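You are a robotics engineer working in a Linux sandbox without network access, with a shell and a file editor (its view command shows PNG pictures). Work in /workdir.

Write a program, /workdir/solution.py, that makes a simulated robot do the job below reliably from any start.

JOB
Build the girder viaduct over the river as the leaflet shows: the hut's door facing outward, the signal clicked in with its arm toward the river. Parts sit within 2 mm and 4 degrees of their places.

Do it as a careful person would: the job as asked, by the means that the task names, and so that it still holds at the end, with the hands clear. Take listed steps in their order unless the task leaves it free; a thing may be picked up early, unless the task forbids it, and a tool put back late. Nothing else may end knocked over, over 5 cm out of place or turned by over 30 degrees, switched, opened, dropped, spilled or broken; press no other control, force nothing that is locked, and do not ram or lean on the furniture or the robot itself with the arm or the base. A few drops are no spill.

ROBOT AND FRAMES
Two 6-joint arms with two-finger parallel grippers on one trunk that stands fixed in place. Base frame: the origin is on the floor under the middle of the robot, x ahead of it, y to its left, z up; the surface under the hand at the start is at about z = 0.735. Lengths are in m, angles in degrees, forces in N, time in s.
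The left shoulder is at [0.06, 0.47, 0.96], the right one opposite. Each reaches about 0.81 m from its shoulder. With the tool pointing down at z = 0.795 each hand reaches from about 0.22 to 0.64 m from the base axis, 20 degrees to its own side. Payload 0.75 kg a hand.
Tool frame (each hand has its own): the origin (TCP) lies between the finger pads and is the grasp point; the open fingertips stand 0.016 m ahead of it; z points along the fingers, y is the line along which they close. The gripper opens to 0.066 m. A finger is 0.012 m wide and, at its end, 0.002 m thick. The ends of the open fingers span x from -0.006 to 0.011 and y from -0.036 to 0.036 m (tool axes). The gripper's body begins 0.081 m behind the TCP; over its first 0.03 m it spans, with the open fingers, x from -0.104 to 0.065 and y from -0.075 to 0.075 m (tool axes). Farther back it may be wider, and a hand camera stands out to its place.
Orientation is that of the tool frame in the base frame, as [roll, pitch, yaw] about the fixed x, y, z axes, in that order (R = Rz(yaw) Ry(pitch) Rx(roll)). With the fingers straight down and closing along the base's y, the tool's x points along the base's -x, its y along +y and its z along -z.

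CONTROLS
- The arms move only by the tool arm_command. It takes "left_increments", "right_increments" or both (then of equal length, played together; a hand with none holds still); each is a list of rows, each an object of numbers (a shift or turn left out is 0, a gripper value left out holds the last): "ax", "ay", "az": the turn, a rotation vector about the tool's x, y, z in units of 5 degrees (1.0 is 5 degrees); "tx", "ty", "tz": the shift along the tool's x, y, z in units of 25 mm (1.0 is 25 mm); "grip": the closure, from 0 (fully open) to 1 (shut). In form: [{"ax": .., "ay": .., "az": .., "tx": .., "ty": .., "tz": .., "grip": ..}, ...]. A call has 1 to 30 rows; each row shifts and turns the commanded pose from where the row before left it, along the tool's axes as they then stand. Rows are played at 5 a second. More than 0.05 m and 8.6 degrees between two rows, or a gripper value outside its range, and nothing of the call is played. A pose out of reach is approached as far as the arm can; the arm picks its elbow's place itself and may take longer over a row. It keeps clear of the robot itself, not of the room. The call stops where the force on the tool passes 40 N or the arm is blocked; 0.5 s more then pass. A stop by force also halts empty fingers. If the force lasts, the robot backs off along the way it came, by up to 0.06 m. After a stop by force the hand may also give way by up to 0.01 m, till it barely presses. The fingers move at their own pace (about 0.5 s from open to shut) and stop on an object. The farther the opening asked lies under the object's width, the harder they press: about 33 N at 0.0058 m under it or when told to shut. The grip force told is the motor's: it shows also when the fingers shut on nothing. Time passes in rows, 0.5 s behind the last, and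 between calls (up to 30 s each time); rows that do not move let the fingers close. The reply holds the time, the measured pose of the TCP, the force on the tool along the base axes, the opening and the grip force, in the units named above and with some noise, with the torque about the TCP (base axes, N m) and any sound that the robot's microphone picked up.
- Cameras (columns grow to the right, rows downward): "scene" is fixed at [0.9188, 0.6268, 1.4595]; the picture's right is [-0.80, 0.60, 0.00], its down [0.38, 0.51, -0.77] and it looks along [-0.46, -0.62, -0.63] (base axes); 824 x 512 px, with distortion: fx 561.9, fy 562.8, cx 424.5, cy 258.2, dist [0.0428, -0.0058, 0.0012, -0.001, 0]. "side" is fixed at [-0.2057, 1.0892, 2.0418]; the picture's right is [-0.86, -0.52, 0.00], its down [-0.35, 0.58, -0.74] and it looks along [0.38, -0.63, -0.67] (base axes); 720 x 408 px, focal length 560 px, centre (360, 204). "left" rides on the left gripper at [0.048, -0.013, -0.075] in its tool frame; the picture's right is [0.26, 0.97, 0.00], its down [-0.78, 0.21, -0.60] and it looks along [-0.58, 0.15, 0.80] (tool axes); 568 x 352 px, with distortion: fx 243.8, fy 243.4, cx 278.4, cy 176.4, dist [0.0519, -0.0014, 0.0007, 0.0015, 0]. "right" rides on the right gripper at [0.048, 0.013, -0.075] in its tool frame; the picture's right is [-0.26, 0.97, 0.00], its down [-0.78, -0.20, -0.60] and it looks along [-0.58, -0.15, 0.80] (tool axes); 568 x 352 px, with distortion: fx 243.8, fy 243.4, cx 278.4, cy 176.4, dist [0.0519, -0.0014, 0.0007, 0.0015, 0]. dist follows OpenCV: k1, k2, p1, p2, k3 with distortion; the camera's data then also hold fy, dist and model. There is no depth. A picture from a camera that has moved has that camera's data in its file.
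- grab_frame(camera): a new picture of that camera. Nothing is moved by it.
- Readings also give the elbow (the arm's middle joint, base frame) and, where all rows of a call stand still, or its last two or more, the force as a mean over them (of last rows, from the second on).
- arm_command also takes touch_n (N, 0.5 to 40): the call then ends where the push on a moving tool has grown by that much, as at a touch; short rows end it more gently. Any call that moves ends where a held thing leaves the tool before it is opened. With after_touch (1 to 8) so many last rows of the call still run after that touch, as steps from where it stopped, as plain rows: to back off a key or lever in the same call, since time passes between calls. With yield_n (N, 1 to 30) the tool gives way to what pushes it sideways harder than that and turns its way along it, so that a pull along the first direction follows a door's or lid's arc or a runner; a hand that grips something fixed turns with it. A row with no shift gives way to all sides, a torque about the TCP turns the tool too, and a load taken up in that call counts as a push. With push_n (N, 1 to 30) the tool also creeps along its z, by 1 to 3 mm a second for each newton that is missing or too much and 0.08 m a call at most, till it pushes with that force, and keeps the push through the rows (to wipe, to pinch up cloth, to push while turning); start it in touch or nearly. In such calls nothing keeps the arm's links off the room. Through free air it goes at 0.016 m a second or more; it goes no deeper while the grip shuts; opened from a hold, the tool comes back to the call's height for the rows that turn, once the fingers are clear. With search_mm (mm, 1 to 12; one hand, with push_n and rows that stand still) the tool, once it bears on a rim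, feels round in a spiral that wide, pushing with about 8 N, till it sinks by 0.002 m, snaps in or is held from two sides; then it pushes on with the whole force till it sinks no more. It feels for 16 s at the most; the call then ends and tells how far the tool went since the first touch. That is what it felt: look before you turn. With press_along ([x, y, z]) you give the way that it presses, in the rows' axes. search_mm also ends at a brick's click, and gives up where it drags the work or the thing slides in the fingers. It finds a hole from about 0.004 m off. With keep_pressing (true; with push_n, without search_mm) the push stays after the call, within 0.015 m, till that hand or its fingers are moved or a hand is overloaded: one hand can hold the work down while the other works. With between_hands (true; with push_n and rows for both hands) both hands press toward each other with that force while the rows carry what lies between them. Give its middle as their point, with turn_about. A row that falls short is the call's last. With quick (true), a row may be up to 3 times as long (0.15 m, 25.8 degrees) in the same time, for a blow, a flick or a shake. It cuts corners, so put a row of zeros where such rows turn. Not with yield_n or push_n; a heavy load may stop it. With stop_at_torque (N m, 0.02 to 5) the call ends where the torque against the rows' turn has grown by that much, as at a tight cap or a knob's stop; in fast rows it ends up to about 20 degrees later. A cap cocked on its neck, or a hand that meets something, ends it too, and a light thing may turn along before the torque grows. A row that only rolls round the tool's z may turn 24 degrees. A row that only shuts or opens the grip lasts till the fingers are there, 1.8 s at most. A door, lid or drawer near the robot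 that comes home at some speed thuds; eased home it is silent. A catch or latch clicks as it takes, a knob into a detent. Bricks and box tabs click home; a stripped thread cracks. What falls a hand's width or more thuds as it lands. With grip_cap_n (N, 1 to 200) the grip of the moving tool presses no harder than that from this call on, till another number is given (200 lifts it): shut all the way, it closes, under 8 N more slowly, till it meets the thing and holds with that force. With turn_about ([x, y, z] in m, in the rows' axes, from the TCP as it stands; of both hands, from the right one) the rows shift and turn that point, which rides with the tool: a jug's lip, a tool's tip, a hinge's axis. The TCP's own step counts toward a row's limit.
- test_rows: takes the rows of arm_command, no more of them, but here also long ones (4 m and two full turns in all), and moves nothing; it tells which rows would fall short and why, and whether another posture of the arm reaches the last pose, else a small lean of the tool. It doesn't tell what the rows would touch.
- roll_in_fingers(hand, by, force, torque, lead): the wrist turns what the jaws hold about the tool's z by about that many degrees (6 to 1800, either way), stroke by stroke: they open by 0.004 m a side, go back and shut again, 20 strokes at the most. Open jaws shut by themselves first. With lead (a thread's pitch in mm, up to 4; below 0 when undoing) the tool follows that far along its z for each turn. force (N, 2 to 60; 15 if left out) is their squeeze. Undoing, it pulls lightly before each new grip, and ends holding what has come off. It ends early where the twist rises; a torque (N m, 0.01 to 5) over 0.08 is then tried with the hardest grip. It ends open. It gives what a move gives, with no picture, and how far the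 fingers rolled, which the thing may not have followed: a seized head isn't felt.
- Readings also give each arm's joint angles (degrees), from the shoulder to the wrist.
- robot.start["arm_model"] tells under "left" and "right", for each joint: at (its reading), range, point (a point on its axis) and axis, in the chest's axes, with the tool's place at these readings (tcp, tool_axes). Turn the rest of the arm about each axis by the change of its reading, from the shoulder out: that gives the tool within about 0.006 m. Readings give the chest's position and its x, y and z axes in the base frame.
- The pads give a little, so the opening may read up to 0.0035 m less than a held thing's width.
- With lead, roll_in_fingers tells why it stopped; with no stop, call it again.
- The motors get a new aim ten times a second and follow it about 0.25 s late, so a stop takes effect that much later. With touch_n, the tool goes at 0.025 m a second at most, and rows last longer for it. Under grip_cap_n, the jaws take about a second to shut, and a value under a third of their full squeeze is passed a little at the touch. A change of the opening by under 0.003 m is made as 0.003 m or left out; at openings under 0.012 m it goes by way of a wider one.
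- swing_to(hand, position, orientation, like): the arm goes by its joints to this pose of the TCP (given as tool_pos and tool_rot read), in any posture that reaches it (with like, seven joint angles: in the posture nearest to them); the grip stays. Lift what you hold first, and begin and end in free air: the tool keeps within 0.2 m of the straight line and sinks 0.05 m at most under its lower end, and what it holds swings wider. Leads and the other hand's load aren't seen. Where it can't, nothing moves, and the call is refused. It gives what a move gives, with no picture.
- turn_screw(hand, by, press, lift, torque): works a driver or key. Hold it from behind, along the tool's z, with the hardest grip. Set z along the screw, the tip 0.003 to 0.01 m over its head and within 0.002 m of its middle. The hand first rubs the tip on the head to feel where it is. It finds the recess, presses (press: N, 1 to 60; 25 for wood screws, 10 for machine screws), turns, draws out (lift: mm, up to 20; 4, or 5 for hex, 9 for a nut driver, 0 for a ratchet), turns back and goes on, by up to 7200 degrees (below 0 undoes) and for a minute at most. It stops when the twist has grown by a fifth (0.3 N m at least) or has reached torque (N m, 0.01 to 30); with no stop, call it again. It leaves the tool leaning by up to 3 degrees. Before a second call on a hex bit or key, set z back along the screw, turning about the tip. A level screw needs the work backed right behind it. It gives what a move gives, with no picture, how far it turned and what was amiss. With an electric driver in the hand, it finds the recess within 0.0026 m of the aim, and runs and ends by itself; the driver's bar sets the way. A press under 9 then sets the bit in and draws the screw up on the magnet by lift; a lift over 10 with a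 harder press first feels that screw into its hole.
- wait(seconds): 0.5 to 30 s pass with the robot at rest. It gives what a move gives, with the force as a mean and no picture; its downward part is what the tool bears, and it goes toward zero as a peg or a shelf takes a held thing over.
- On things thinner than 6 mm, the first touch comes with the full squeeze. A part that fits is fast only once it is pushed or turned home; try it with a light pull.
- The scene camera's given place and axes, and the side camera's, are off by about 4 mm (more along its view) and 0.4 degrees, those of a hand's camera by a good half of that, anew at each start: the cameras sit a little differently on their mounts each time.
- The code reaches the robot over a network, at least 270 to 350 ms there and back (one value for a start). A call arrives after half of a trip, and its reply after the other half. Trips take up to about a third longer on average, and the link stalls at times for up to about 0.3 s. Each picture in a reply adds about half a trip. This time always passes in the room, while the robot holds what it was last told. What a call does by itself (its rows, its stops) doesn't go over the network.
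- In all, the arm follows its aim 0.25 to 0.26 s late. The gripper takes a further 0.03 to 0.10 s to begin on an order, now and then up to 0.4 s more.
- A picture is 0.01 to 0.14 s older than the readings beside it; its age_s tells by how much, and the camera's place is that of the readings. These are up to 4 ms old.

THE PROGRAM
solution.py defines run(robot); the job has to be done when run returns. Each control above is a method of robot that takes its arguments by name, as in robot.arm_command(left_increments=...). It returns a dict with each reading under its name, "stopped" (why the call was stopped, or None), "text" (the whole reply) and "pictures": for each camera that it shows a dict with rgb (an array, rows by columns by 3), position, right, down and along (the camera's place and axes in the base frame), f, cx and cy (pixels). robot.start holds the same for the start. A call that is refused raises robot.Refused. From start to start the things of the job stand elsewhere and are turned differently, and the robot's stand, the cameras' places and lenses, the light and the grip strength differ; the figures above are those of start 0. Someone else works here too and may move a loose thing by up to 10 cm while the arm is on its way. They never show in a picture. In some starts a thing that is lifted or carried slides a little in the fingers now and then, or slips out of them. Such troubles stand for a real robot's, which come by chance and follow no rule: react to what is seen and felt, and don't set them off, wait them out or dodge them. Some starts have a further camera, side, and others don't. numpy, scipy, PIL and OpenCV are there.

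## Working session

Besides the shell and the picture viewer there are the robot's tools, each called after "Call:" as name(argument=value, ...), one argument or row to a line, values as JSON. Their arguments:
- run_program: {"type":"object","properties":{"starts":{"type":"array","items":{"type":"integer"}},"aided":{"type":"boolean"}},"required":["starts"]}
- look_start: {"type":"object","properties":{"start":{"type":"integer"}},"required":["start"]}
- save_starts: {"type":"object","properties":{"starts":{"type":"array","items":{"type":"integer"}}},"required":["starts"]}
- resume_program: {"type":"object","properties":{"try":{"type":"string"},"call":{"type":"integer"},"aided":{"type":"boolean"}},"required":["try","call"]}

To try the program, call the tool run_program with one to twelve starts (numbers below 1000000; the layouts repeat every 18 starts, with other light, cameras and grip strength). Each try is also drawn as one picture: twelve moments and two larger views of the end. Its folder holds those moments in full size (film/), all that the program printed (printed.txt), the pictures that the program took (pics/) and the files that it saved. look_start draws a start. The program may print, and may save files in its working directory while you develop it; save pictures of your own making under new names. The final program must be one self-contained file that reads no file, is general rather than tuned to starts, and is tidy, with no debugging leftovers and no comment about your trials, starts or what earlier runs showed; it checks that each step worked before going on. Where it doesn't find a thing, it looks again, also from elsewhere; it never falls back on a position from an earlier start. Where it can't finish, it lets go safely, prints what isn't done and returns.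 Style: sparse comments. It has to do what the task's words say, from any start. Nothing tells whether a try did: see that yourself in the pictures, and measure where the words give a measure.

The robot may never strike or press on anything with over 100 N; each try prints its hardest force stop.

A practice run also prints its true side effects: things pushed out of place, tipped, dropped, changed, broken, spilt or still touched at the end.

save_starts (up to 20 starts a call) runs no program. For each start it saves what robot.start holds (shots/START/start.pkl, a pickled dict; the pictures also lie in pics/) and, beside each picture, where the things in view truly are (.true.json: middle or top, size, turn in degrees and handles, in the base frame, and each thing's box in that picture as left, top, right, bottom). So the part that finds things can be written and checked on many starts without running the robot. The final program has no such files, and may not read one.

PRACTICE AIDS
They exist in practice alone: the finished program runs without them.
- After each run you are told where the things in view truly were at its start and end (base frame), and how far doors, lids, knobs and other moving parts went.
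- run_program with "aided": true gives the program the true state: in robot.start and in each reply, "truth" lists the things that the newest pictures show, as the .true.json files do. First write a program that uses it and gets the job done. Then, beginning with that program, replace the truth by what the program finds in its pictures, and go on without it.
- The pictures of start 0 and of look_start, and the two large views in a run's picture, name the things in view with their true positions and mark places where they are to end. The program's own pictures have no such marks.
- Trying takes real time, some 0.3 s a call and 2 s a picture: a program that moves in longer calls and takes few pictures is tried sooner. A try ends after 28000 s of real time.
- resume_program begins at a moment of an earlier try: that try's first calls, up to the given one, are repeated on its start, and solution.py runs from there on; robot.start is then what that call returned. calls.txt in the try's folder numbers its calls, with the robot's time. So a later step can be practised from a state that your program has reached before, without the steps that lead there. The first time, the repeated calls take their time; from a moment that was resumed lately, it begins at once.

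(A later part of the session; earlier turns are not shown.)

```bash
cd /workdir && cat src/g_world.py src/m_main.py
```

```text
# ---------------------------------------------------------------- the world, as a Kalman filter

SLACK = np.array([0.03, 0.03, 0.04, 0.06, 0.06, 0.1]) * DEG
SEEN, SURE = 0.42, 0.55  # shares of its edges that a thing must show to be followed, and to be relied on
ENOUGH = 9  # edge points needed to tell either way
PLAY = {kind: spread((0.6, 0.6, 0.25), (0.4, 0.4, 0.6)) if "deck" in kind else spread((0.4, 0.4, 0.2), (0.6, 0.6, 0.4))
        if "girder" in kind else spread(0.18, (0.2, 0.2, 0.5)) for kind in KIT}  # of a part in its seat


class Body(Rigid):
    def __init__(self, kind, local=None, arm=None, model=None):
        super().__init__(local, arm)
        self.kind, self.model = kind, model or MODELS[kind]
        self.step = None  # of the leaflet, once it is built in
        self.last = None  # where it was when it went missing
        self.unwanted = False  # to be laid aside
        self.failures, self.excused = [], 0
        self.misses = 0  # pictures in a row that did not show it where it is thought to be
        self.suspect = False  # built in, but a picture has spoken against that since it was last verified
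        self.eyes = []  # where it was last looked at from
        self.support = None  # in the last picture, if that could tell


class World:
    """Estimates the arms' errors, the cameras' places and the things' poses together."""

    def __init__(self, start):
        self.rng = np.random.default_rng(0)
        self.P = np.zeros((0, 0))
        self.rigids = []
        self.arms = {hand: Arm(hand, start) for hand in HANDS}
        self.cameras, self.jaws = {}, {}
        for hand, arm in self.arms.items():
            arm.slot = self.extend(np.diag(np.r_[np.array([1, 1, 1, 3, 3, 4.5]) * DEG, SLACK] ** 2))
            self.add(arm.base, spread((8, 8, 3), (0.4, 0.4, 0.1)))
            self.cameras[hand] = self.add(arm.camera, self.mounting(arm.camera, 2, 0.25))
            self.jaws[hand] = [self.add(Body("finger", T, arm, FINGERS[s]), spread(0.25, 0.5))
                               for s in SIDES for T in [frame(None, (0, s * arm.width / 2, 0))]]
        for name in set(start["pictures"]) - set(HANDS):
            camera = Rigid(given_pose(start["pictures"][name]))
            self.cameras[name] = self.add(camera, self.mounting(camera, 4, 0.45))
        self.river, self.board = (self.add(Body(kind), np.zeros((6, 6))) for kind in ("river scene", "board"))
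        self.parts = [self.add(Body(kind), np.zeros((6, 6))) for kind, count in KIT.items() for _ in range(count)]

    @staticmethod
    def mounting(camera, mm, deg):
        turn = twice(camera.local[:3, :3])
        return turn @ spread((mm, mm, 2 * mm), deg) @ turn.T

    def extend(self, cov):
        n = len(self.P)
        self.P = np.pad(self.P, (0, len(cov)))
        self.P[n:, n:] = cov
        return slice(n, len(self.P))

    def add(self, rigid, cov):
        rigid.slot = self.extend(cov)
        self.rigids.append(rigid)
        return rigid

    def bodies(self):
        return [b for b in [self.river, self.board] + self.parts if b.local is not None]

    def still_life(self, without=()):
        posed = [(b.model, b.pose) for b in self.bodies() if not b.arm and b not in without]
        return posed + ([] if self.board.local is None else [(MODELS["leaflet"], self.board.pose)])

    def moving(self, camera):
        posed = [(b.model, b.pose) for b in self.parts if b.arm]
        return posed + [solid for hand, arm in self.arms.items() for solid in arm.solids(hand == camera)]

    def tool_motion(self, arm):
        A = np.zeros((6, len(self.P)))
        A[:, arm.slot] = np.tile(arm.jacobian(), 2)
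        A[:, arm.base.slot] = carry(arm.pose()[:3, 3] - arm.base.local[:3, 3])
        return A

    def motion(self, rigid):
        """The nudge of this pose for each change of the state."""
        A, turn = np.zeros((6, len(self.P))), np.eye(6)
        if rigid.arm:
            tool = rigid.arm.pose()
            A, turn = carry(rigid.pose[:3, 3] - tool[:3, 3]) @ self.tool_motion(rigid.arm), twice(tool[:3, :3])
        A[:, rigid.slot] = turn
        return A

    def relative(self, rigid, other):
        return self.motion(rigid) - carry(rigid.pose[:3, 3] - other.pose[:3, 3]) @ self.motion(other)

    def doubt(self, body, other=None):
        """How far this body's ends may be from where they are thought to be, against the river or another thing."""
        A = self.relative(body, other or self.river)
        variance = np.diag(A @ self.P @ A.T)
        return np.sqrt(variance[:3].sum() + variance[3:].sum() * min(body.model.radius, 60) ** 2 / 2)

    def shift(self, dx):
        for arm in self.arms.values():
            arm.bias, arm.slack = np.array([arm.bias, arm.slack]) + dx[arm.slot].reshape(2, 6)
        for rigid in self.rigids:
            if rigid.local is not None:
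                rigid.local = nudged(rigid.local, dx[rigid.slot])

    def redefine(self, rigid, A, cov):
        """Makes this pose's error A times the state's, plus fresh noise."""
        F = np.eye(len(self.P))
        F[rigid.slot] = A
        self.P = F @ self.P @ F.T
        self.P[rigid.slot, rigid.slot] += cov

    def put(self, body, pose, cov, beside=None):
        body.local, body.arm = pose, None
        A = carry(pose[:3, 3] - beside.pose[:3, 3]) @ self.motion(beside) if beside else 0
        self.redefine(body, A, cov)

    def loosen(self, body, mm, deg):
        """Allows for a slide and a turn of about this much; a held part turns most easily about the pinch."""
        if body.arm:
            C, twist = carry(body.local[:3, 3] - PINCH), min(deg / 4, 1)
            self.P[body.slot, body.slot] += C @ spread((mm, min(mm / 4, 0.4), mm), (twist, deg, twist)) @ C.T
        else:
            self.P[body.slot, body.slot] += spread((mm, mm, mm / 2), (deg / 2, deg / 2, deg))

    def misfit(self, body, step):
        """How far a part is off this step's place, 1 being as much as is safe, and the nearest right pose."""
        kind, place = LEAFLET[step]
        seats = self.river.pose @ place @ TWINS[kind]
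        errors = [max(np.linalg.norm(d[:3]) / 1.8, np.linalg.norm(d[3:]) / (3.5 * DEG)) for d in (offset(T, body.pose) for T in seats)]
        return min(errors), seats[np.argmin(errors)]

    def settle(self, body, kept):
        """Draws a built part toward its seat, in which it has a little play."""
        seat = self.misfit(body, body.step)[1]
        body.local = nudged(seat, kept * offset(seat, body.local))
        self.redefine(body, self.motion(body) - (1 - kept) * self.relative(body, self.river), (1 - kept ** 2) * PLAY[body.kind])

    def lose(self, body):
        body.last, body.step, body.misses, body.unwanted = body.pose[:3, 3], None, 0, False
        if body.arm:
            body.arm.held = None
        body.local = body.arm = None

    def attach(self, body, arm, grasp):
        """Notes that the fingers have centred and squared this part."""
        local = inv(arm.pose()) @ body.pose
        if body.arm:
            body.arm.held = None
        pinch = apply(local @ grasp, PINCH[None])[0]
        turn = np.cross(local[:3, :3] @ grasp[:3, 1], (0, 1, 0))
        C = carry(local[:3, 3] - pinch)
        body.local, body.arm = nudged(local, C @ np.r_[0, -pinch[1], 0, turn]), arm
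        arm.held, arm.gripped = body, arm.width
        self.redefine(body, 0, C @ spread((1, 0.5, 1), (1.5, 2, 1)) @ C.T)

    def jolt(self):
        """Allows for the board having been pushed a little, with all that is on it."""
        G = np.zeros((len(self.P), 6))
        for body in self.bodies():
            if not body.arm:
                G[body.slot] = carry(body.pose[:3, 3] - self.river.pose[:3, 3])
        self.P += G @ spread((1.5, 1.5, 0), (0, 0, 0.2)) @ G.T

    def read(self, reply):
        """Takes in the motors' readings; what is loose in a joint changes as that joint moves."""
        for arm in self.arms.values():
            before = arm.joints
            arm.read(reply)
            kept = np.exp(-np.abs(arm.joints - before) / (25 * DEG))
            k = np.arange(arm.slot.start + 6, arm.slot.stop)
            self.P[k] *= kept[:, None]
            self.P[:, k] *= kept
            self.P[k, k] += SLACK ** 2 * (1 - kept ** 2)
            arm.slack = arm.slack * kept

    def sight(self, view, camera, bodies):
        eye = self.cameras[camera]
        view.pose = eye.pose
        stage = Stage(view, self.still_life() + self.moving(camera))
        seen = [(b, Edges(stage, b.model, b.pose)) for b in bodies]
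        return [(b, edges, self.relative(b, eye)) for b, edges in seen if len(edges) > 2]

    def fit(self, sightings, total, widths):
        """The change of state that fits these edges, when the state has already been changed by total."""
        dx, H = np.zeros(len(self.P)), 0
        for width in widths:
            H, g = np.zeros_like(self.P), np.zeros(len(self.P))
            for _, edges, A in sightings:
                weight, target = edges.information(edges.jacobian @ (A @ dx), width)
                own = edges.jacobian.T @ (edges.jacobian * weight[:, None])
                blunt = np.linalg.inv(np.eye(6) + own @ spread(0.04, 0.03))
                H += A.T @ (blunt @ own @ A)
                g += A.T @ (blunt @ (edges.jacobian.T @ (weight * target)))
            dx = np.linalg.solve(np.eye(len(H)) + self.P @ H, self.P @ g - total)
        return dx, H

    def track(self, view, camera, bodies, least=SEEN):
        """Fits these bodies to a picture; tells the share of their edges found, or None if too few are in view."""
        sightings = self.sight(view, camera, bodies)
        if sum(edges.contrast.sum() for _, edges, _ in sightings) < ENOUGH:
            return None
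        body, edges, A = max(sightings, key=lambda s: len(s[1]))
        cov = A @ self.P @ A.T + spread(0.01, 0.01)
        wander = np.sqrt(np.mean(np.concatenate([((e.jacobian @ (B @ self.P @ B.T)) * e.jacobian).sum(1)
                                                 for _, e, B in sightings])))
        starts = [np.zeros(6)]
        if wander > 1.1:
            starts = sweep([s[1] for s in sightings], body.pose[:3, 3], cov, self.rng)[0][:3]
        results = []
        for d in starts:
            total = self.P @ A.T @ np.linalg.solve(cov, d)
            self.shift(total)
            for reach, widths in ((4, (1.8, 1.4, 1.1)), (2.5, (1, 0.8, 0.7)))[int(wander < 0.5):]:
                seen = [(b, e.measure(reach), B) for b, e, B in self.sight(view, camera, bodies)]
                dx, H = self.fit(seen, total, widths)
                self.shift(dx)
                total = total + dx
            shares = np.array([(e.support(e.jacobian @ (B @ dx)), e.contrast.sum()) for _, e, B in seen]).reshape(-1, 2)
            share = shares[:, 0] @ shares[:, 1] / (shares[:, 1].sum() + 1e-9)
            strain = (A @ total) @ np.linalg.solve(cov, A @ total)
            results.append((share - 0.002 * strain, share, total, H, seen, shares))
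            self.shift(-total)
        _, share, total, H, seen, shares = max(results, key=lambda r: r[0])
        for (b, _, _), (own, mass) in zip(seen, shares):
            b.support = own if mass >= ENOUGH else None
        if share >= least:
            self.shift(total)
            self.P = np.linalg.solve(np.eye(len(H)) + self.P @ H, self.P)
            self.P = (self.P + self.P.T) / 2
        view.pose = self.cameras[camera].pose
        return share

    def observe(self, view, camera, focus=None):
        """Takes in a picture: first the things that are well known, then the others one by one."""
        bodies = self.bodies()
        for b in bodies:
            b.support = None
            if b.step is not None:
                self.settle(b, 0.9)
            elif b is not self.river:
                self.loosen(b, 0.02, 0.02)
        firm = [b for b in bodies if not b.arm and self.doubt(b) < 1]
        share = self.track(view, camera, firm)
        for b in bodies:
            if b not in firm:
                self.track(view, camera, [b])
        for b in self.parts:
            if b.local is not None and b.support is not None and camera in HANDS:
                self.question(view, camera, b, b is focus)
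                b.suspect |= b.step is not None and (share or 0) > 0.6 and self.amiss(b)
        return share

    def amiss(self, body):
        """Whether the last picture spoke against this built part sitting in its place."""
        return body.misses > 0 or self.misfit(body, body.step)[0] > 0.75

    def question(self, view, camera, body, keenly):
        """Tries other poses for a part that does not show well, and counts the pictures that speak against it."""
        built, odd = body.step is not None, False
        if body.support < ((0.4, 0.62), (0.5, 0.8))[built][keenly]:
            odd = self.rethink(view, camera, body, body.local, 0.15 - keenly * (0.05 if built else 0.1))
        if keenly and body.arm:
            for turn in np.outer((15, 30, 45, 60, 80), SIDES).ravel():
                if body.support < SURE:
                    R = rot(1, turn * DEG)
                    self.rethink(view, camera, body, frame(R, PINCH - R @ PINCH) @ body.local, 0.1)
        elif keenly and body.kind == "hut":
            odd |= self.rethink(view, camera, body, body.local @ frame(rot(2, np.pi)), 0.03)
        body.misses = body.misses + 1 if body.support < 0.33 or built and odd else 0

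    def rethink(self, view, camera, body, guess, gain):
        """Tells whether another pose near the guess fits the picture better by this much; a loose part is moved there."""
        before = self.P.copy(), body.local, body.support
        least = max(body.support + gain, SURE)
        body.local = guess
        self.loosen(body, 5, 12 if body.arm else 6)
        better = (self.track(view, camera, [body], least) or 0) >= least and body.support is not None
        LOG("   rethought", body.kind, body.step, before[2], body.support, degs(offset(before[1], body.local))) if better else None  #dev
        if body.step is not None:
            better = better and self.misfit(body, body.step)[0] > 1.1
        if body.step is not None or not better:
            self.P, body.local, body.support = before
        return better


# ---------------------------------------------------------------- the job

PATIENCE = 7000  # seconds


class Builder(Fitter):
    """Finds the kit and builds it up, step by step."""

    def overhead(self):
        """The free space if anything might stand anywhere."""
        terrain = self.terrain()
        terrain.layers = np.maximum(terrain.layers, MAT + 125)
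        return terrain

    def rise(self, arm, terrain):
        """Takes a hand up by the shortest way into the free space of this terrain."""
        shape, T = probe(arm.hand, arm.width), arm.pose()
        inward = unit((arm.base.local[:3, 3] - T[:3, 3]) * (1, 1, 0))
        moves = sorted((h * UP + d * inward for h in range(0, 300, 30) for d in (0, 50, 110)), key=np.linalg.norm)
        postures = np.clip(arm.solve(np.array([shifted(T, move) for move in moves])), LOWEST, HIGHEST)
        postures = postures[~self.blocked(arm, postures, terrain, shape, 1)]
        if not len(postures) or np.abs(postures[0] - arm.joints).max() > DEG:
            self.travel(arm, postures[0] if len(postures) else PARKED)

    def survey(self, points, count):
        """Pictures from above that show these points from several sides."""
        rng, terrain = self.world.rng, self.overhead()
        options = []
        for arm in self.arms.values():
            self.rise(arm, terrain)
            spots = points[rng.permutation(len(points))[:min(24, 2 * count)]]
            q = np.concatenate([self.viewpoints(arm, spot, rng.uniform(250, 285) / np.sin(dip * DEG), [dip], terrain)
                                for spot in spots for dip in (55, 75)])
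            q = q[rng.permutation(len(q))[:700]]
            sharp, lines = self.sightlines(arm, q, points)
            options += [(arm, *option) for option in zip(q, np.minimum(sharp / 0.75, 1) ** 2, lines)]
        if not options:
            return []
        sharp, lines = (np.array([option[k] for option in options], np.float32) for k in (2, 3))
        need, chosen = np.ones_like(sharp), []
        for _ in range(count):
            k = np.argmax((sharp * need).sum(1))
            chosen.append(options[k][:2])
            alike = np.exp(((lines * lines[k]).sum(2) - 1) / 0.15)
            need *= 1 - sharp[k] * (0.55 + 0.42 * alike)
        views = []
        for arm in self.arms.values():
            todo = [q for owner, q in chosen if owner is arm]
            if todo:
                self.park(self.other(arm))
            while todo:
                k = np.argmin([np.abs(q - arm.joints).sum() for q in todo])
                self.travel(arm, todo.pop(k), terrain, grip=14)
                views.append(self.look(arm.hand))
        return views

    def missing(self):
        return [b for b in self.world.parts if b.local is None]

    def loose(self):
        return [b for b in self.world.parts if b.local is not None and b.step is None]

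    def held(self):
        return next((b for b in self.world.parts if b.arm), None)

    def open_steps(self):
        return sorted(set(range(len(LEAFLET))) - {b.step for b in self.world.parts})

    def search(self, centre=None, radius=130):
        """Looks for the missing parts around a place, or all over the table."""
        world = self.world
        local = grid(np.arange(-490, 491, 28), np.arange(-230, 181, 28), 0).reshape(-1, 3)
        points = apply(world.river.pose, local[(local[:, 1] < 116) | (np.abs(local[:, 0]) > 210)])
        if centre is not None:
            distance = np.linalg.norm((points - centre)[:, :2], axis=1)
            points = points[distance < distance.min() + radius]
        views = self.survey(points, 14 if centre is None else 4)
        if centre is None:
            for arm in self.arms.values():
                self.park(arm)
        views.append(self.look("scene"))
        low, high = points.min(0)[:2] - 20, points.max(0)[:2] + 20
        for sure, again in ((0.7, False), (0.62, False), (0.56, True)):
            if again and doubtful:
                views += self.survey(np.array([fit.pose[:3, 3] for fit in doubtful]), 1 + 2 * min(len(doubtful), 3))
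            elif again:
                break
            for view in views:
                self.restate(view)
            doubtful = find_parts(world, views, self.terrain(), low, high, sure)
            LOG("search", centre, sure, "missing", [b.kind for b in self.missing()], [(f.kind, round(float(f.support), 2)) for f in doubtful])  #dev
            if not self.missing():
                break
        if centre is None:
            self.clutter = np.maximum(self.fixtures, strange_things(world, views))
            cv2.imwrite("clutter.png", np.uint8(np.clip((self.terrain().bare - 725) * 2.5, 0, 255))[::-1, ::-1])  #dev

    def get_bearings(self):
        world = self.world
        views = {camera: View(picture) for camera, picture in self.robot.start["pictures"].items()}
        for hand in HANDS:
            world.track(views[hand], hand, world.jaws[hand])
        for turn in (0, 30, 55, None):
            if lock_on_river(world, views):
                break
            if turn is None:
                raise Trouble("the river scene is nowhere to be seen")
            for side, arm in zip(SIDES, self.arms.values()):
                self.rise(arm, self.overhead())
                self.travel(arm, PARKED + np.array([side * turn, 0, -20, 0, 15, 0]) * DEG, self.overhead())
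            views = {camera: self.picture(camera) for camera in views}
        for camera, view in views.items():
            world.observe(view, camera)
        self.search()

    def take_stock(self):
        """Follows up on parts that seem to have moved, and brings the list of what is built up to date."""
        world = self.world
        for body in world.parts[::-1]:
            if body.step is not None and not self.laden(body):
                urgent = not self.held() or body in self.bearers(self.open_steps()[0])
                if urgent and (body.suspect or body.misses > 1):
                    LOG("suspect", body.kind, body.step, body.misses)  #dev
                    self.verify(body)
            elif body in self.loose() and not self.held() and body.misses > 1:
                LOG("suspect", body.kind, body.step, body.misses)  #dev
                self.examine(body)
        for body in self.missing():
            if body.local is None and body.last is not None and not self.held():
                centre, body.last = body.last, None
                self.search(centre)
        for step, (kind, _) in enumerate(LEAFLET):
            borne = len(self.bearers(step)) == len(BEARERS.get(step, ()))
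            for body in world.parts:
                if body.step == step and not borne:
                    body.step = None
            for body in self.loose():
                fast = not body.arm and (kind != "signal" or self.snapped)
                if body.kind == kind and borne and fast and step in self.open_steps() and world.misfit(body, step)[0] < 1:
                    body.step = step

    def covering(self, kind, pose, margin, others):
        """The highest of these parts that stands on or over a part in this pose, or within the margin of it."""
        points = apply(pose, PART_STUDS[kind])
        for other in sorted(others, key=lambda b: -b.pose[2, 3]):
            d = apply(other.pose, PART_STUDS[other.kind])[:, None] - points
            if ((np.linalg.norm(d[..., :2], axis=2) < margin) & (d[..., 2] > 0)).any():
                return other
        return None

    def clearings(self, body):
        """Some poses in which this part could be left on the mat, away from the others."""
        world, terrain = self.world, self.terrain([body])
        spots = apply(world.river.pose, grid(np.arange(-340, 341, 20), np.arange(-180, 81, 20), 0).reshape(-1, 3))
        rests = [rest for rest, tipping in RESTS[body.kind] if tipping > 12 * DEG]
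        poses = frame(rot(2, world.rng.uniform(0, 2 * np.pi, 2000)), spots[world.rng.integers(len(spots), size=2000)])
        poses = poses @ np.array(rests)[world.rng.integers(len(rests), size=2000) * (world.rng.random(2000) < 0.5)]
        points = apply(poses, PART_STUDS[body.kind])
        margin = (terrain.layers[(slice(None), *terrain.cells(points))].max(2) < MAT + 2).sum(0)
        margin[np.abs(terrain.bare[terrain.cells(points)] - MAT).max(1) > 2] = 0
        order = np.argsort(np.linalg.norm(poses[:, :3, 3] - body.pose[:3, 3], axis=1) - 200 * np.minimum(margin, 5))
        return poses[order[margin[order] > 2][:150:5]]

    def carry_on(self, plan, finish):
        """Does the next leg of a plan."""
        LOG("PLAN", self.open_steps()[:1], plan.body.kind, "aside" * plan.body.unwanted, DESC(plan))  #dev
        if not plan.legs:
            raise Trouble("there is no way to move the " + plan.body.kind)
        if not plan.body.arm:
            self.pick(plan)
        elif len(plan.legs) > 1:
            self.hand_over(plan)
        else:
            finish(plan)

    def clear_away(self, body):
        body.unwanted = True
        self.carry_on(Plan(self, body, self.clearings(body), self.terrain([body]), 1), self.lay_down)

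    def advance(self, step):
        """Does the next thing that this step of the leaflet needs."""
        kind, place = LEAFLET[step]
        goals, held = self.world.river.pose @ place @ TWINS[kind], self.held()
        if held and (held.unwanted or held.kind != kind or len(held.failures) > 2 + held.excused):
            held.excused = len(held.failures)
            return self.clear_away(held)
        bodies = [held] if held else [b for b in self.loose() if b.kind == kind]
        if not bodies:
            self.search()
            raise Trouble("no %s was in sight" % kind)
        squatter = self.covering(kind, goals[0], 11, [b for b in self.loose() if not b.arm])
        if squatter and (held or squatter.kind != kind):
            return self.clear_away(held or self.uppermost(squatter))
        bodies.sort(key=lambda b: -(inv(self.world.river.pose) @ b.pose)[0, 3] * np.sign(place[0, 3]))
        plans = []
        for body in [squatter] if squatter else bodies:
            if all(plan.cost > PASS for plan in plans):
                plans.append(Plan(self, body, goals, self.terrain([body])))
        plan = min(plans, key=lambda p: p.cost)
        if not held and self.uppermost(plan.body) is not plan.body:
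            return self.clear_away(self.uppermost(plan.body))
        if not plan.legs:
            return self.clear_away(held or self.hindrance(plan.body, goals))
        plan.body.unwanted = False
        self.carry_on(plan, lambda last: self.seat(last, step))
        DUMP("s%d" % (step + 1), self) if plan.body.step == step else None  #dev

    def uppermost(self, body):
        """This part, or the topmost of the loose ones that lie on it."""
        higher = [b for b in self.loose() if apply(b.pose, FILLING[b.kind])[:, 2].mean() > apply(body.pose, FILLING[body.kind])[:, 2].mean() + 2]
        top = self.covering(body.kind, body.pose, 3, higher)
        return self.uppermost(top) if top else body

    def hindrance(self, body, goals):
        """A neighbour without which this part could be brought to its goal, else the part itself."""
        others = [b for b in self.loose() if b is not body]
        others.sort(key=lambda b: min(np.linalg.norm((b.pose - T)[:2, 3]) for T in (body.pose, goals[0])))
        return next((b for b in others[:3] if Plan(self, body, goals, self.terrain([body, b]), 2).legs), body)

    def inspect(self):
        """Looks the finished work over."""
        parts = self.world.parts
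        self.survey(np.array([body.pose[:3, 3] for body in parts]), 4)
        LOG("INSPECT", [round(float(self.world.misfit(b, b.step)[0]), 1) for b in parts], [b.misses for b in parts])  #dev
        for body in parts:
            body.suspect |= self.world.amiss(body)
        self.take_stock()

    def build(self):
        setbacks = np.zeros(len(LEAFLET) + 1)
        while setbacks.max() < 12 and self.clock < PATIENCE:
            try:
                self.take_stock()
                if not self.open_steps():
                    self.inspect()
                if not self.open_steps():
                    return
                setbacks[self.open_steps()[0]] += 0.2
                self.advance(self.open_steps()[0])
            except Exception as trouble:
                print("Trying again:", trouble)
                LOG("TROUBLE", trouble if isinstance(trouble, Trouble) else "BUG " + traceback.format_exc())  #dev
                setbacks[(self.open_steps() + [-1])[0]] += 1

    def knock_off(self):
        """Puts down what is still held and takes the hands away."""
        for _ in range(10):
            try:
                if self.held():
                    self.clear_away(self.held())
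                    continue
                for arm in self.arms.values():
                    self.park(arm)
                return
            except Exception as trouble:
                print("While clearing up:", trouble)


def run(robot):
    builder = Builder(robot)
    try:
        builder.get_bearings()
        DUMP("s0", builder)  #dev
        builder.build()
    except Trouble as trouble:
        print("Stopped:", trouble)
    builder.knock_off()
    left = [LEAFLET[step][0] for step in builder.open_steps()]
    print("Not built in: " + ", ".join(left) if left else "The viaduct is built.")
```

```bash
cd /workdir && cat src/k_plan.py src/d_parts.py
```

```text
# ---------------------------------------------------------------- planning

RUN_UP = 36.0
GAPS = (7.0, 4.0)  # between an open finger and the part
PASS = 9.0  # the cost of a change of hands
WALLS = {"short girder": 26, "short deck": 12}  # height of the abutment's wall, past which these have to sink
GRASPS = {}


def backed(T, distance):
    return shifted(T, -distance * T[..., :3, 2])


def leaned(T, pivots, angle):
    """These tool poses, tipped sideways about these points."""
    R = expm(unit(np.cross(UP, T[:, :3, 1])) * angle)
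    return frame(R, pivots - (R @ pivots[..., None])[..., 0]) @ T


def gripper_solids(hand, width):
    return np.concatenate([FINGERS[s].solids + (0, s * width / 2, 0) for s in SIDES] + [PALMS[hand].solids])


def overlap(kind, G, opening):
    """How deep a gripper in these poses on a part reaches into it."""
    bulk = MODELS[kind].solids[np.ptp(MODELS[kind].solids, axis=1).min(1) > 1.4]
    tips = np.concatenate([FINGER_STUDS[s][0][::2] + (0, s * opening / 2, 0) for s in SIDES])
    marks = PART_STUDS[kind][::1 + len(PART_STUDS[kind]) // 130]
    return np.maximum(depth_in(bulk, apply(G, tips)).max(1), depth_in(gripper_solids("left", opening), apply(inv(G), marks)).max(1))


def grasps(kind):
    """Poses of the tool on a part that hold it and can be backed out of, with their widths and costs."""
    if kind not in GRASPS:
        centre, found = FILLING[kind].mean(0), []
        for axis, width, points in HOLDS[kind]:
            angle, k = np.array(list(itertools.product(range(0, 360, 10), range(len(points))))).T
            R = np.roll(np.eye(3), axis - 1, 0) @ rot(1, angle * DEG)
            R, pinch = np.r_[R, R @ rot(2, np.pi)], np.array(points, float)[np.tile(k, 2)]
            G = frame(R, pinch - R @ PINCH)
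            for back, opening, depth in ((0, width, 1.3), (12, width + 8, -1), (24, width + 8, -1)):
                free = overlap(kind, backed(G, back), opening) < depth
                G, pinch = G[free], pinch[free]
            lever = np.linalg.norm((pinch - centre) * (1, 1, 0.3), axis=1)
            found.append((G, np.full(len(G), width), (lever / 22) ** 2 + (width > 50)))
        GRASPS[kind] = [np.concatenate(column) for column in zip(*found)]
    return GRASPS[kind]


def strain(arm, T):
    """The cost of taking these tool poses, by how near the joints come to their limits."""
    q = arm.solve(T)
    room = leeway(q) / DEG
    return np.where(room > 0, 3 * np.maximum(1 - room / 18, 0) ** 2 + 2 * np.maximum(5 - room, 0) + (q[..., 3] / 1.5) ** 2, np.inf)


def access(arm, T, widths, terrain, lift, care):
    """The cost of reaching into these tool poses and of lifting from them, and the gap that the open fingers can have."""
    cost = np.max([strain(arm, U) for U in (T, backed(T, RUN_UP), shifted(T, lift * UP))], 0)
    cost += care * np.maximum(50 - arm.solve(T)[:, 2] / DEG, 0) ** 2  # a stretched arm moves by jerks
    gap = np.full(len(T), GAPS[0])
    for width in np.unique(widths):
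        k = np.nonzero(np.isfinite(cost) & (widths == width))[0]
        shut = terrain.room(T[k], *probe(arm.hand, width)) > 0
        cost[k[~shut]], k = np.inf, k[shut]

        def free(k, spare, extra):
            points, levels = probe(arm.hand, width + 2 * spare)
            ok = np.ones(len(k), bool)
            for back, more in ((0, 0), (0.4 * RUN_UP, 0), (RUN_UP, 1)):
                ok[ok] = terrain.room(backed(T[k[ok]], back), points, levels + np.where(levels, extra, 0) + more) > 0
            return ok

        tight = k[~free(k, GAPS[0], 0)]
        gap[tight] = GAPS[1]
        cost[tight] += np.where(free(tight, GAPS[1], 0), 4, np.inf)
        k = np.setdiff1d(k, tight)
        for extra, price in ((1, 2), (2, 0.7)):
            ok = free(k, GAPS[0], extra)
            cost[k[~ok]] += price
            k = k[ok]
    return cost, gap


class Reach:
    """For each grasp the best way in which an arm can bring it to a part at this pose, leaning sideways if it has to."""

    def __init__(self, arm, kind, pose, poses, widths, terrain, picking):
        straight = pose @ poses
        manner = (RUN_UP, 0.003) if picking else (max(RUN_UP, WALLS.get(kind, 0) + 23), 0.04)
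        self.cost, self.gaps = access(arm, straight, widths, terrain, *manner)
        pivots = apply(straight, PINCH[None])[:, 0] if picking else np.tile(pose[:3, 3], (len(poses), 1))
        self.tools = straight.copy()
        leans = (6, 12, 19, 26) if picking else (4, 8, 12, 16) if "girder" in kind else (3, 6)
        for lean in np.outer(leans, SIDES).ravel():
            price = abs(lean) * (0.4 if picking or "girder" in kind else 1)
            k = np.nonzero(self.cost > price + 2)[0]
            if not len(k):
                break
            T = leaned(straight[k], pivots[k], lean * DEG)
            cost, gaps = access(arm, T, widths[k], terrain, *manner)
            for i in np.nonzero(cost + price < self.cost[k])[0]:
                fingers = inv(pose) @ np.array([backed(T[i], back) for back in (0, 12)])
                if not picking or overlap(kind, fingers, min(widths[k[i]] + 2 * gaps[i], OPEN)).max() < -2:
                    self.cost[k[i]], self.gaps[k[i]], self.tools[k[i]] = cost[i] + price, gaps[i], T[i]


class Plan:
    """The cheapest way to take a part from where it is to one of some goals, passing it from hand to hand as often as needed."""

    def __init__(self, rig, body, goals, terrain, passes=3):
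        self.rig, self.body, self.terrain, self.air = rig, body, terrain, None
        self.poses, self.widths, self.costs = grasps(body.kind)
        if body.arm:
            self.poses, self.widths = np.r_[self.poses, [inv(body.local)]], np.r_[self.widths, body.arm.gripped]
            self.costs = np.r_[self.costs, 0]
        self.picks, self.ends, layer = {}, {}, {}
        for arm in rig.arms.values():
            if body.arm:
                cost = np.r_[np.full(len(self.costs) - 1, np.inf), 0 if arm is body.arm else np.inf]
            else:
                self.picks[arm] = Reach(arm, body.kind, body.pose, self.poses, self.widths, terrain, True)
                cost = self.picks[arm].cost + 0.3 * self.costs + self.grudge(arm, "take")
            layer[arm] = cost, [[(arm, k, None)] for k in range(len(cost))]
        self.cost, self.legs = np.inf, []
        for count in range(passes + 1):
            for arm, (so_far, legs) in layer.items():
                k = np.nonzero(so_far < self.cost)[0]
                for goal in goals if len(k) else ():
                    end = Reach(arm, body.kind, goal, self.poses[k], self.widths[k], terrain, False)
                    total = so_far[k] + end.cost + (self.costs + 40 * (self.widths < 6) + self.grudge(arm, "set"))[k]
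                    i = total.argmin()
                    if total[i] < self.cost:
                        self.cost, self.legs, self.gap = total[i], legs[k[i]], end.gaps[i]
                        self.goal, self.end = goal, end.tools[i] @ inv(self.poses[k[i]])
            if self.cost < PASS * (count + 1) + 3 or count == passes:
                break
            layer = {rig.other(arm): self.passed(arm, *state) for arm, state in layer.items()}

    def grudge(self, arm, deed):
        """A cost for grasps like those with which this deed has failed before."""
        failed = [G for a, d, G in self.body.failures if a is arm and d == deed]
        return sum(((15 if deed == "set" else 7) * (np.abs((self.poses - G)[:, :3] * (1, 1, 1, 0.03)).max((1, 2)) < 0.25) for G in failed), 0 * self.costs)

    def meetings(self):
        """Poses of the part between the two shoulders, over the mat, at which it could change hands."""
        front = self.rig.world.board.pose[0, 3] - 150
        places = [(x, y, MAT + z) for x, y, z in ((front, 0, 100), (front, -90, 120), (front, 90, 120), (front - 20, 0, 170))]
        R = Rotation.random(1200, random_state=1).as_matrix()
        air = frame(R, np.tile(places, (300, 1)) - R @ self.body.model.middle)
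        return air[self.terrain.room(air, PART_STUDS[self.body.kind], np.array(4)) > 0]

    def aloft(self, arm, k):
        """For each meeting and each of these grasps, the cost of holding the part there."""
        cost = np.zeros((len(self.air), len(k)), np.float32)
        bulk = PALMS[arm.hand].solids.reshape(-1, 3)
        for n in np.array_split(np.arange(len(self.air)), 1 + len(k) // 40):
            T = self.air[n, None] @ self.poses[k]
            own = np.maximum(strain(arm, T), strain(arm, backed(T, RUN_UP))) + 0.01 * (self.air[n, None, 2, 3] - MAT)
            ok = np.isfinite(own)
            own[ok] += np.where(self.terrain.room(backed(T[ok], 15), bulk, np.array(4)) > 0, 0, np.inf)
            cost[n] = own
        return cost

    def passed(self, giver, so_far, legs):
        """The cost of each grasp of the other hand after one more pass, and the legs that lead to it."""
        taker = self.rig.other(giver)
        best, ways = np.full(len(so_far), np.inf), [None] * len(so_far)
        sources = []
        for k in np.argsort(so_far)[:min(600, np.isfinite(so_far).sum())]:
            apart = np.abs((self.poses[sources] - self.poses[k])[:, :3] * (1, 1, 1, 0.03)).max((1, 2), initial=0)
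            if len(sources) < 70 and (apart > 0.25).all():
                sources.append(k)
        if not sources:
            return best, ways
        takes = np.arange(len(grasps(self.body.kind)[0]))
        if self.air is None:
            self.air = self.meetings()
            self.holding = {arm: self.aloft(arm, np.arange(len(self.poses))) for arm in (giver, taker)}
        fee = PASS + 0.3 * self.costs[takes] + self.grudge(taker, "pass")[takes]
        for k in sources:
            both = self.holding[taker][:, takes] + self.holding[giver][:, k, None]
            total = so_far[k] + fee + both.min(0, initial=np.inf)
            n = np.nonzero((total < best[takes]) & (self.poses[takes, :3, 2] @ self.poses[k, :3, 2] < 0.4))[0]
            apart = self.apart(giver, k, n)
            total[n] += np.where(apart > 5, 0.3 * np.maximum(14 - apart, 0), np.inf)
            for i in n[total[n] < best[n]]:
                best[i], ways[i] = total[i], legs[k] + [(taker, i, self.air[both[:, i].argmin()])]
        return best, ways

    def apart(self, giver, k, takes):
        """The least distance between the grippers when a part goes from one of these grasps to the others."""
        least = np.full(len(takes), 99.0)
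        for width in np.unique(self.widths[takes]):
            for giving, taking in ((0, 2 * GAPS[0]), (2 * GAPS[0], 0)):
                n = np.nonzero((self.widths[takes] == width) & (least > 5))[0]
                points = apply(inv(self.poses[k]) @ self.poses[takes[n]], probe(self.rig.other(giver).hand, width + taking)[0][::4])
                solids = gripper_solids(giver.hand, self.widths[k] + giving)
                near = ((points > solids.min((0, 1)) - 15) & (points < solids.max((0, 1)) + 15)).all(2)
                distance = np.full(near.shape, 99.0)
                distance[near] = -depth_in(solids, points[near])
                least[n] = np.minimum(least[n], distance.min(1))
        return least


# ---------------------------------------------------------------- the kit

MAT, TABLE = 744.0, 735.0
SIDES = (-1, 1)
GAUGE = 14  # girders, slots and pin holes lie this far from the middle line
POCKETS = {  # middle, rim height and size, in the river scene's frame
    "hut": ((-158, -47, 36), (30.5, 20.5)), "near abutment": ((-158, 0, 36), (38.5, 52.5)),
    "tall pier": ((-62, 0, 10), (22.5, 46.5)), "low pier": ((62, 0, 26), (22.5, 46.5)),
    "signal": ((158, -47, 36), (14.5, 14.5)), "far abutment": ((158, 0, 36), (38.5, 52.5)),
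}
POCKET_DEPTH = 6
HOLDER = (-240, -65, 0)  # the signal's, on the board


def river_scene():
    profile = [(-186, 36), (-128, 36), (-92, 10), (14, 10), (42, 26), (90, 26), (128, 36), (186, 36)]
    pieces = [(box(372, 124, (0, 4)), "black")]
    for (x0, z0), (x1, z1) in zip(profile, profile[1:]):
        skin, y = "water" if z0 == z1 == 10 else "grass", -62
        for (u, v, _), (length, width) in POCKETS.values():
            if x0 < u < x1:
                xs, ys = about(u, length), about(v, width)
                pieces += [(box((x0, x1), (y, ys[0]), (4, z0)), skin), (box((x0, xs[0]), ys, (4, z0)), skin),
                           (box((xs[1], x1), ys, (4, z0)), skin),
                           (box(xs, ys, (3, z0 - POCKET_DEPTH + 0.1)), "mud" if skin == "water" else "plaster")]
                y = ys[1]
        rest = box((x0, x1), (y, 62), (4, z0))
        rest[5::2, 2] = z1
        pieces.append((rest, skin))
    for x, y, z, r in ((-166, 52, 36, 6.5), (-112, 50, 24, 6), (-120, -47, 30, 5), (30, -50, 19, 5.5),
                       (108, 52, 31, 7), (150, 50, 36, 6.5)):
        pieces.append((loft(about(x, 2.2 * r), about(y, 2.2 * r), z - 3, about(x, 1.3 * r), about(y, 1.3 * r), z + 1.5 * r),
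                       "bush", False))
    return pieces


def rim(x, y, length, width, height):
    return [piece for s in SIDES for piece in (
        (box(about(x, length + 7), about(y + s * (width / 2 + 1.75), 3.5), (0, height)), "wood"),
        (box(about(x + s * (length / 2 + 1.75), 3.5), about(y, width), (0, height)), "wood"))]


def baseboard():
    """The mat with its holders and cleats, in the river scene's frame."""
    pieces = [(box(760, (-205, 315), (TABLE - MAT, -1)), "wood"), (box(752, (-201, 311), (-1, 0)), "mat")]
    for x, length in ((-140, 87), (0, 122), (140, 87)):
        pieces += rim(x, -160, length + 2.4, 10.4, 4) + rim(x, -112, length + 2.4, 10.4, 4)
    for s in SIDES:
        pieces += [(box(224, about(s * 66.5, 8), (0, 5)), "wood"), (box(about(s * 190.5, 8), 68, (0, 5)), "wood")]
    return pieces + rim(*HOLDER[:2], 16.4, 16.4, 6)


def leaflet():
    return [(loft(420, (116, 119), 0, 420, (281, 284), 246), "card"),
            (loft(330, (119, 290), 0, 330, (281, 290), 240), "card")]


def pier(height):
    seat = height - 6
    pieces = [(box(21.8, 45.8, (0, 9)), "stone"), (loft(20.6, 44.6, 9, 18.4, 42.4, seat - 5), "stone"),
              (box(28, 52, (seat - 5, seat)), "cap"), (box(28, 19, (seat, height)), "cap")]
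    for s in SIDES:
        pieces += [(box(28, (s * 18.5, s * 26), (seat, height)), "cap"),
                   (box(1.2, about(s * GAUGE, 9), (seat, height - 1)), "cap")]
    return pieces


def abutment():
    """Its step faces along x."""
    pieces = [(box(38, 52, (0, 40)), "stone"), (box((-19, 7), 52, (40, 66)), "stone"), (box((7, 19), 19, (40, 46)), "stone")]
    for s in SIDES:
        pieces += [(box((7, 19), (s * 18.5, s * 26), (40, 46)), "stone"), (box((-19, 7), (s * 21, s * 26), (66, 72)), "cap"),
                   (box(about(4 * s - 6, 3), 30, (66, 67.3)), "sleeper"),
                   (box((-19, 7), about(s * 8.75, 1), (67.3, 69.5)), "rail", False)]
    return pieces


def girder(length, paint):
    return [(solid, paint) for solid in (
        loft(length - 2.2, 5.8, 0, length, 8, 1.2), box(length, 8, (1.2, 2.2)), box(length, 7.6, (2.2, 18.8)),
        box(length, 8, (18.8, 20)), box(2.8, 2.8, (20, 26)))]


def deck(length, sleepers):
    pieces = [(box(length, 40, (0, 6)), "ballast")]
    for s in SIDES:
        pieces += [(box(length, (s * 20, s * 22), (0, 12)), "iron"), (box(4.8, about(s * GAUGE, 4.8), (-0.05, 6.05)), "black"),
                   (box(length, about(s * 8.75, 1), (7.2, 9.5)), "rail", False)]
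    return pieces + [(box(about(8.0 * (k - (sleepers - 1) / 2), 3), 30, (6, 7.2)), "sleeper") for k in range(sleepers)]


def hut():
    """Its door faces along -y."""
    return [(box(30, 20, (0, 30)), "brick"), (loft(32, 22, 30, 32, 0.05, 38), "slate"),
            (box(about(10, 4), about(3, 4), (33, 43)), "brick"), (box((-11, -2), (-10.3, -10), (6, 27.5)), "door"),
            (box((2.7, 12.3), (-10.3, -10), (15, 26.4)), "white"), (box((3.9, 11.1), (-10.4, -10), (16.2, 25.2)), "slate", False)]


def signal():
    """Its arm points along -x."""
    return [(box(14, 14, (0, 26)), "black"), (loft(5, 5, 26, 3.6, 3.6, 108), "white"),
            (loft(3.2, 3.2, 108, 0.2, 0.2, 118), "black"), (box((-22.3, 7), (-3.5, -2), (96, 102)), "red"),
            (box((-18.2, -15), (-3.6, -1.9), (95.9, 102.1)), "white")]


def finger(side):
    """One finger of a shut gripper, in the tool's frame."""
    def section(z):
        t = (16 - z) / 58
        return -1.6 - 21.6 * t, 8.4 + 11.6 * t, (side * 6.24 * t, side * (3.5 + 17 * t))

    tip, fork, waist, root = (section(z) for z in (16, -6, -42, -54))
    solids = [loft(fork[:2], fork[2], -6, tip[:2], tip[2], 16),
              loft((waist[0], -13.7), waist[2], -42, (fork[0], 3.1), fork[2], -6),
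              loft((10, waist[1]), waist[2], -42, (3.1, fork[1]), fork[2], -6),
              loft((root[0], -19), root[2], -54, (waist[0], -13.7), waist[2], -42),
              loft((15, 29), (side * 6, side * 25), -50, (10, 21.5), (side * 5.5, side * 21.5), -41),
              box((19, 29), (side * 6.5, side * 25.5), (-58, -50)), box((-28, 22), (side * 7, side * 26), (-81, -54))]
    return [(solid, "finger", k < 3) for k, solid in enumerate(solids)]


def palm(side):
    """The gripper behind its fingers, in the tool's frame: rail, motor, camera and camera bracket."""
    return [(solid, "finger", False) for solid in (
        box((-28, 22), 152, (-105, -81)), box((-26, 26), 50, (-222, -105)),
        box((43, 66), about(-13 * side, 24), (-97, -69)), loft((-98, -26), 46, -150, (-105, -66), 46, -94))]


def link(length, thickness):
    return Model([(box((-25, length + 25), thickness, thickness), "finger", False)])


MODELS = {kind: Model(pieces) for kind, pieces in {
    "river scene": river_scene(), "tall pier": pier(72), "low pier": pier(56), "abutment": abutment(),
    "long girder": girder(122, "red"), "short girder": girder(87, "blue"), "long deck": deck(123, 14),
    "short deck": deck(87, 10), "hut": hut(), "signal": signal()}.items()}
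MODELS.update(board=Model(baseboard(), 3), leaflet=Model(leaflet(), 5))
KIT = {"tall pier": 1, "low pier": 1, "abutment": 2, "long girder": 2, "short girder": 4, "long deck": 1,
       "short deck": 2, "hut": 1, "signal": 1}
TWINS = {kind: frame(rot(2, [0] if kind in ("abutment", "hut", "signal") else [0, np.pi])) for kind in KIT}
HOLDS = {  # the axis along which the fingers close, the width there, and the points to pinch
    "abutment": [(1, 52, [(-6, 0, 56), (-6, 0, 44), (-8, 0, 30), (8, 0, 33), (0, 0, 16)]),
                 (0, 26, [(-6, y, 56) for y in (-13, 0, 13)]), (0, 38, [(0, y, z) for y in (-15, 15) for z in (16, 30)])],
    "hut": [(0, 30, [(0, 0, 21), (0, 0, 10)]), (1, 20, [(x, 0, z) for x in (-7, 0, 7) for z in (10, 21)])],
    "signal": [(axis, width, [(0, 0, z) for z in zs]) for axis in (0, 1) for width, zs in ((14, [17]), (4.5, [40, 60, 82]))],
}
for name, top in (("tall pier", 72), ("low pier", 56)):
    HOLDS[name] = [(0, 28, [(0, 0, top - 7)]), (1, 52, [(0, 0, top - 6.5)]), (1, 43.8, [(0, 0, 18)]),
                   (0, 19.5, [(0, y, z) for y in (-11, 11) for z in (18, top - 26)])]
for name, xs in (("long", (-50, -36, -24, -12, 0, 12, 24, 36, 50)), ("short", (-33, -22, -11, 0, 11, 22, 33))):
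    HOLDS[name + " girder"] = [(1, 8, [(x, 0, 11) for x in xs]), (2, 20, [(x, 0, 10) for x in xs if abs(x) > 20])]
    HOLDS[name + " deck"] = [(1, 44, [(x, 0, 5.5) for x in xs])]
LEAFLET = [(kind, frame(rot(2, turn * DEG), place)) for kind, place, turn in [
    ("tall pier", (-62, 0, 4), 0), ("low pier", (62, 0, 20), 0), ("abutment", (-158, 0, 30), 0), ("abutment", (158, 0, 30), 180),
    *[("long girder", (0, v, 70), 0) for v in (GAUGE, -GAUGE)],
    *[("short girder", (u, v, 70), 0) for u in (-106.8, 106.8) for v in (GAUGE, -GAUGE)],
    ("long deck", (0, 0, 90), 0), ("short deck", (-106.8, 0, 90), 0), ("short deck", (106.8, 0, 90), 0),
    ("hut", (-158, -47, 30), 0), ("signal", (158, -47, 30), 0)]]
BEARERS = {4: (0, 1), 5: (0, 1), 6: (0, 2), 7: (0, 2), 8: (1, 3), 9: (1, 3), 10: (4, 5), 11: (6, 7), 12: (8, 9)}  # by step
FINGERS = {s: Model(finger(s)) for s in SIDES}
PALMS = {"left": Model(palm(1)), "right": Model(palm(-1))}
UPPER_ARM, FOREARM = link(306, 70), link(300, 56)
COLUMN = Model([(box(150, 150, (-130, 40)), "finger", False)])


def filling(model):
    points = np.random.default_rng(0).uniform(model.low, model.high, (6000, 3))
    return points[model.inside(points) >= 0]


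def resting_poses(kind):
    """The ways in which a part can lie, upright first, each with its centre over the origin and its angle of tipping."""
    centre = FILLING[kind].mean(0)
    corners = MODELS[kind].solids[MODELS[kind].material != MATERIALS.index("black") if "deck" in kind else ...].reshape(-1, 3)
    rests, downs = [], []
    for down in sorted(ConvexHull(corners).equations[:, :3], key=lambda n: n[2]):
        R = Rotation.align_vectors([-UP], [down])[0].as_matrix()
        points = (corners - centre) @ R.T
        height = -points[:, 2].min()
        sole = ConvexHull(points[points[:, 2] < 0.05 - height, :2], qhull_options="QJ")
        tipping = np.arctan2(-sole.equations[:, 2].max(), height)
        if tipping > 3 * DEG and all(down @ known < 0.99 for known in downs):
            downs += list(TWINS[kind][:, :3, :3] @ down)
            rests.append((frame(R, height * UP - R @ centre), tipping))
    return rests


FILLING = {kind: filling(MODELS[kind]) for kind in KIT}
RESTS = {kind: resting_poses(kind) for kind in KIT}
```

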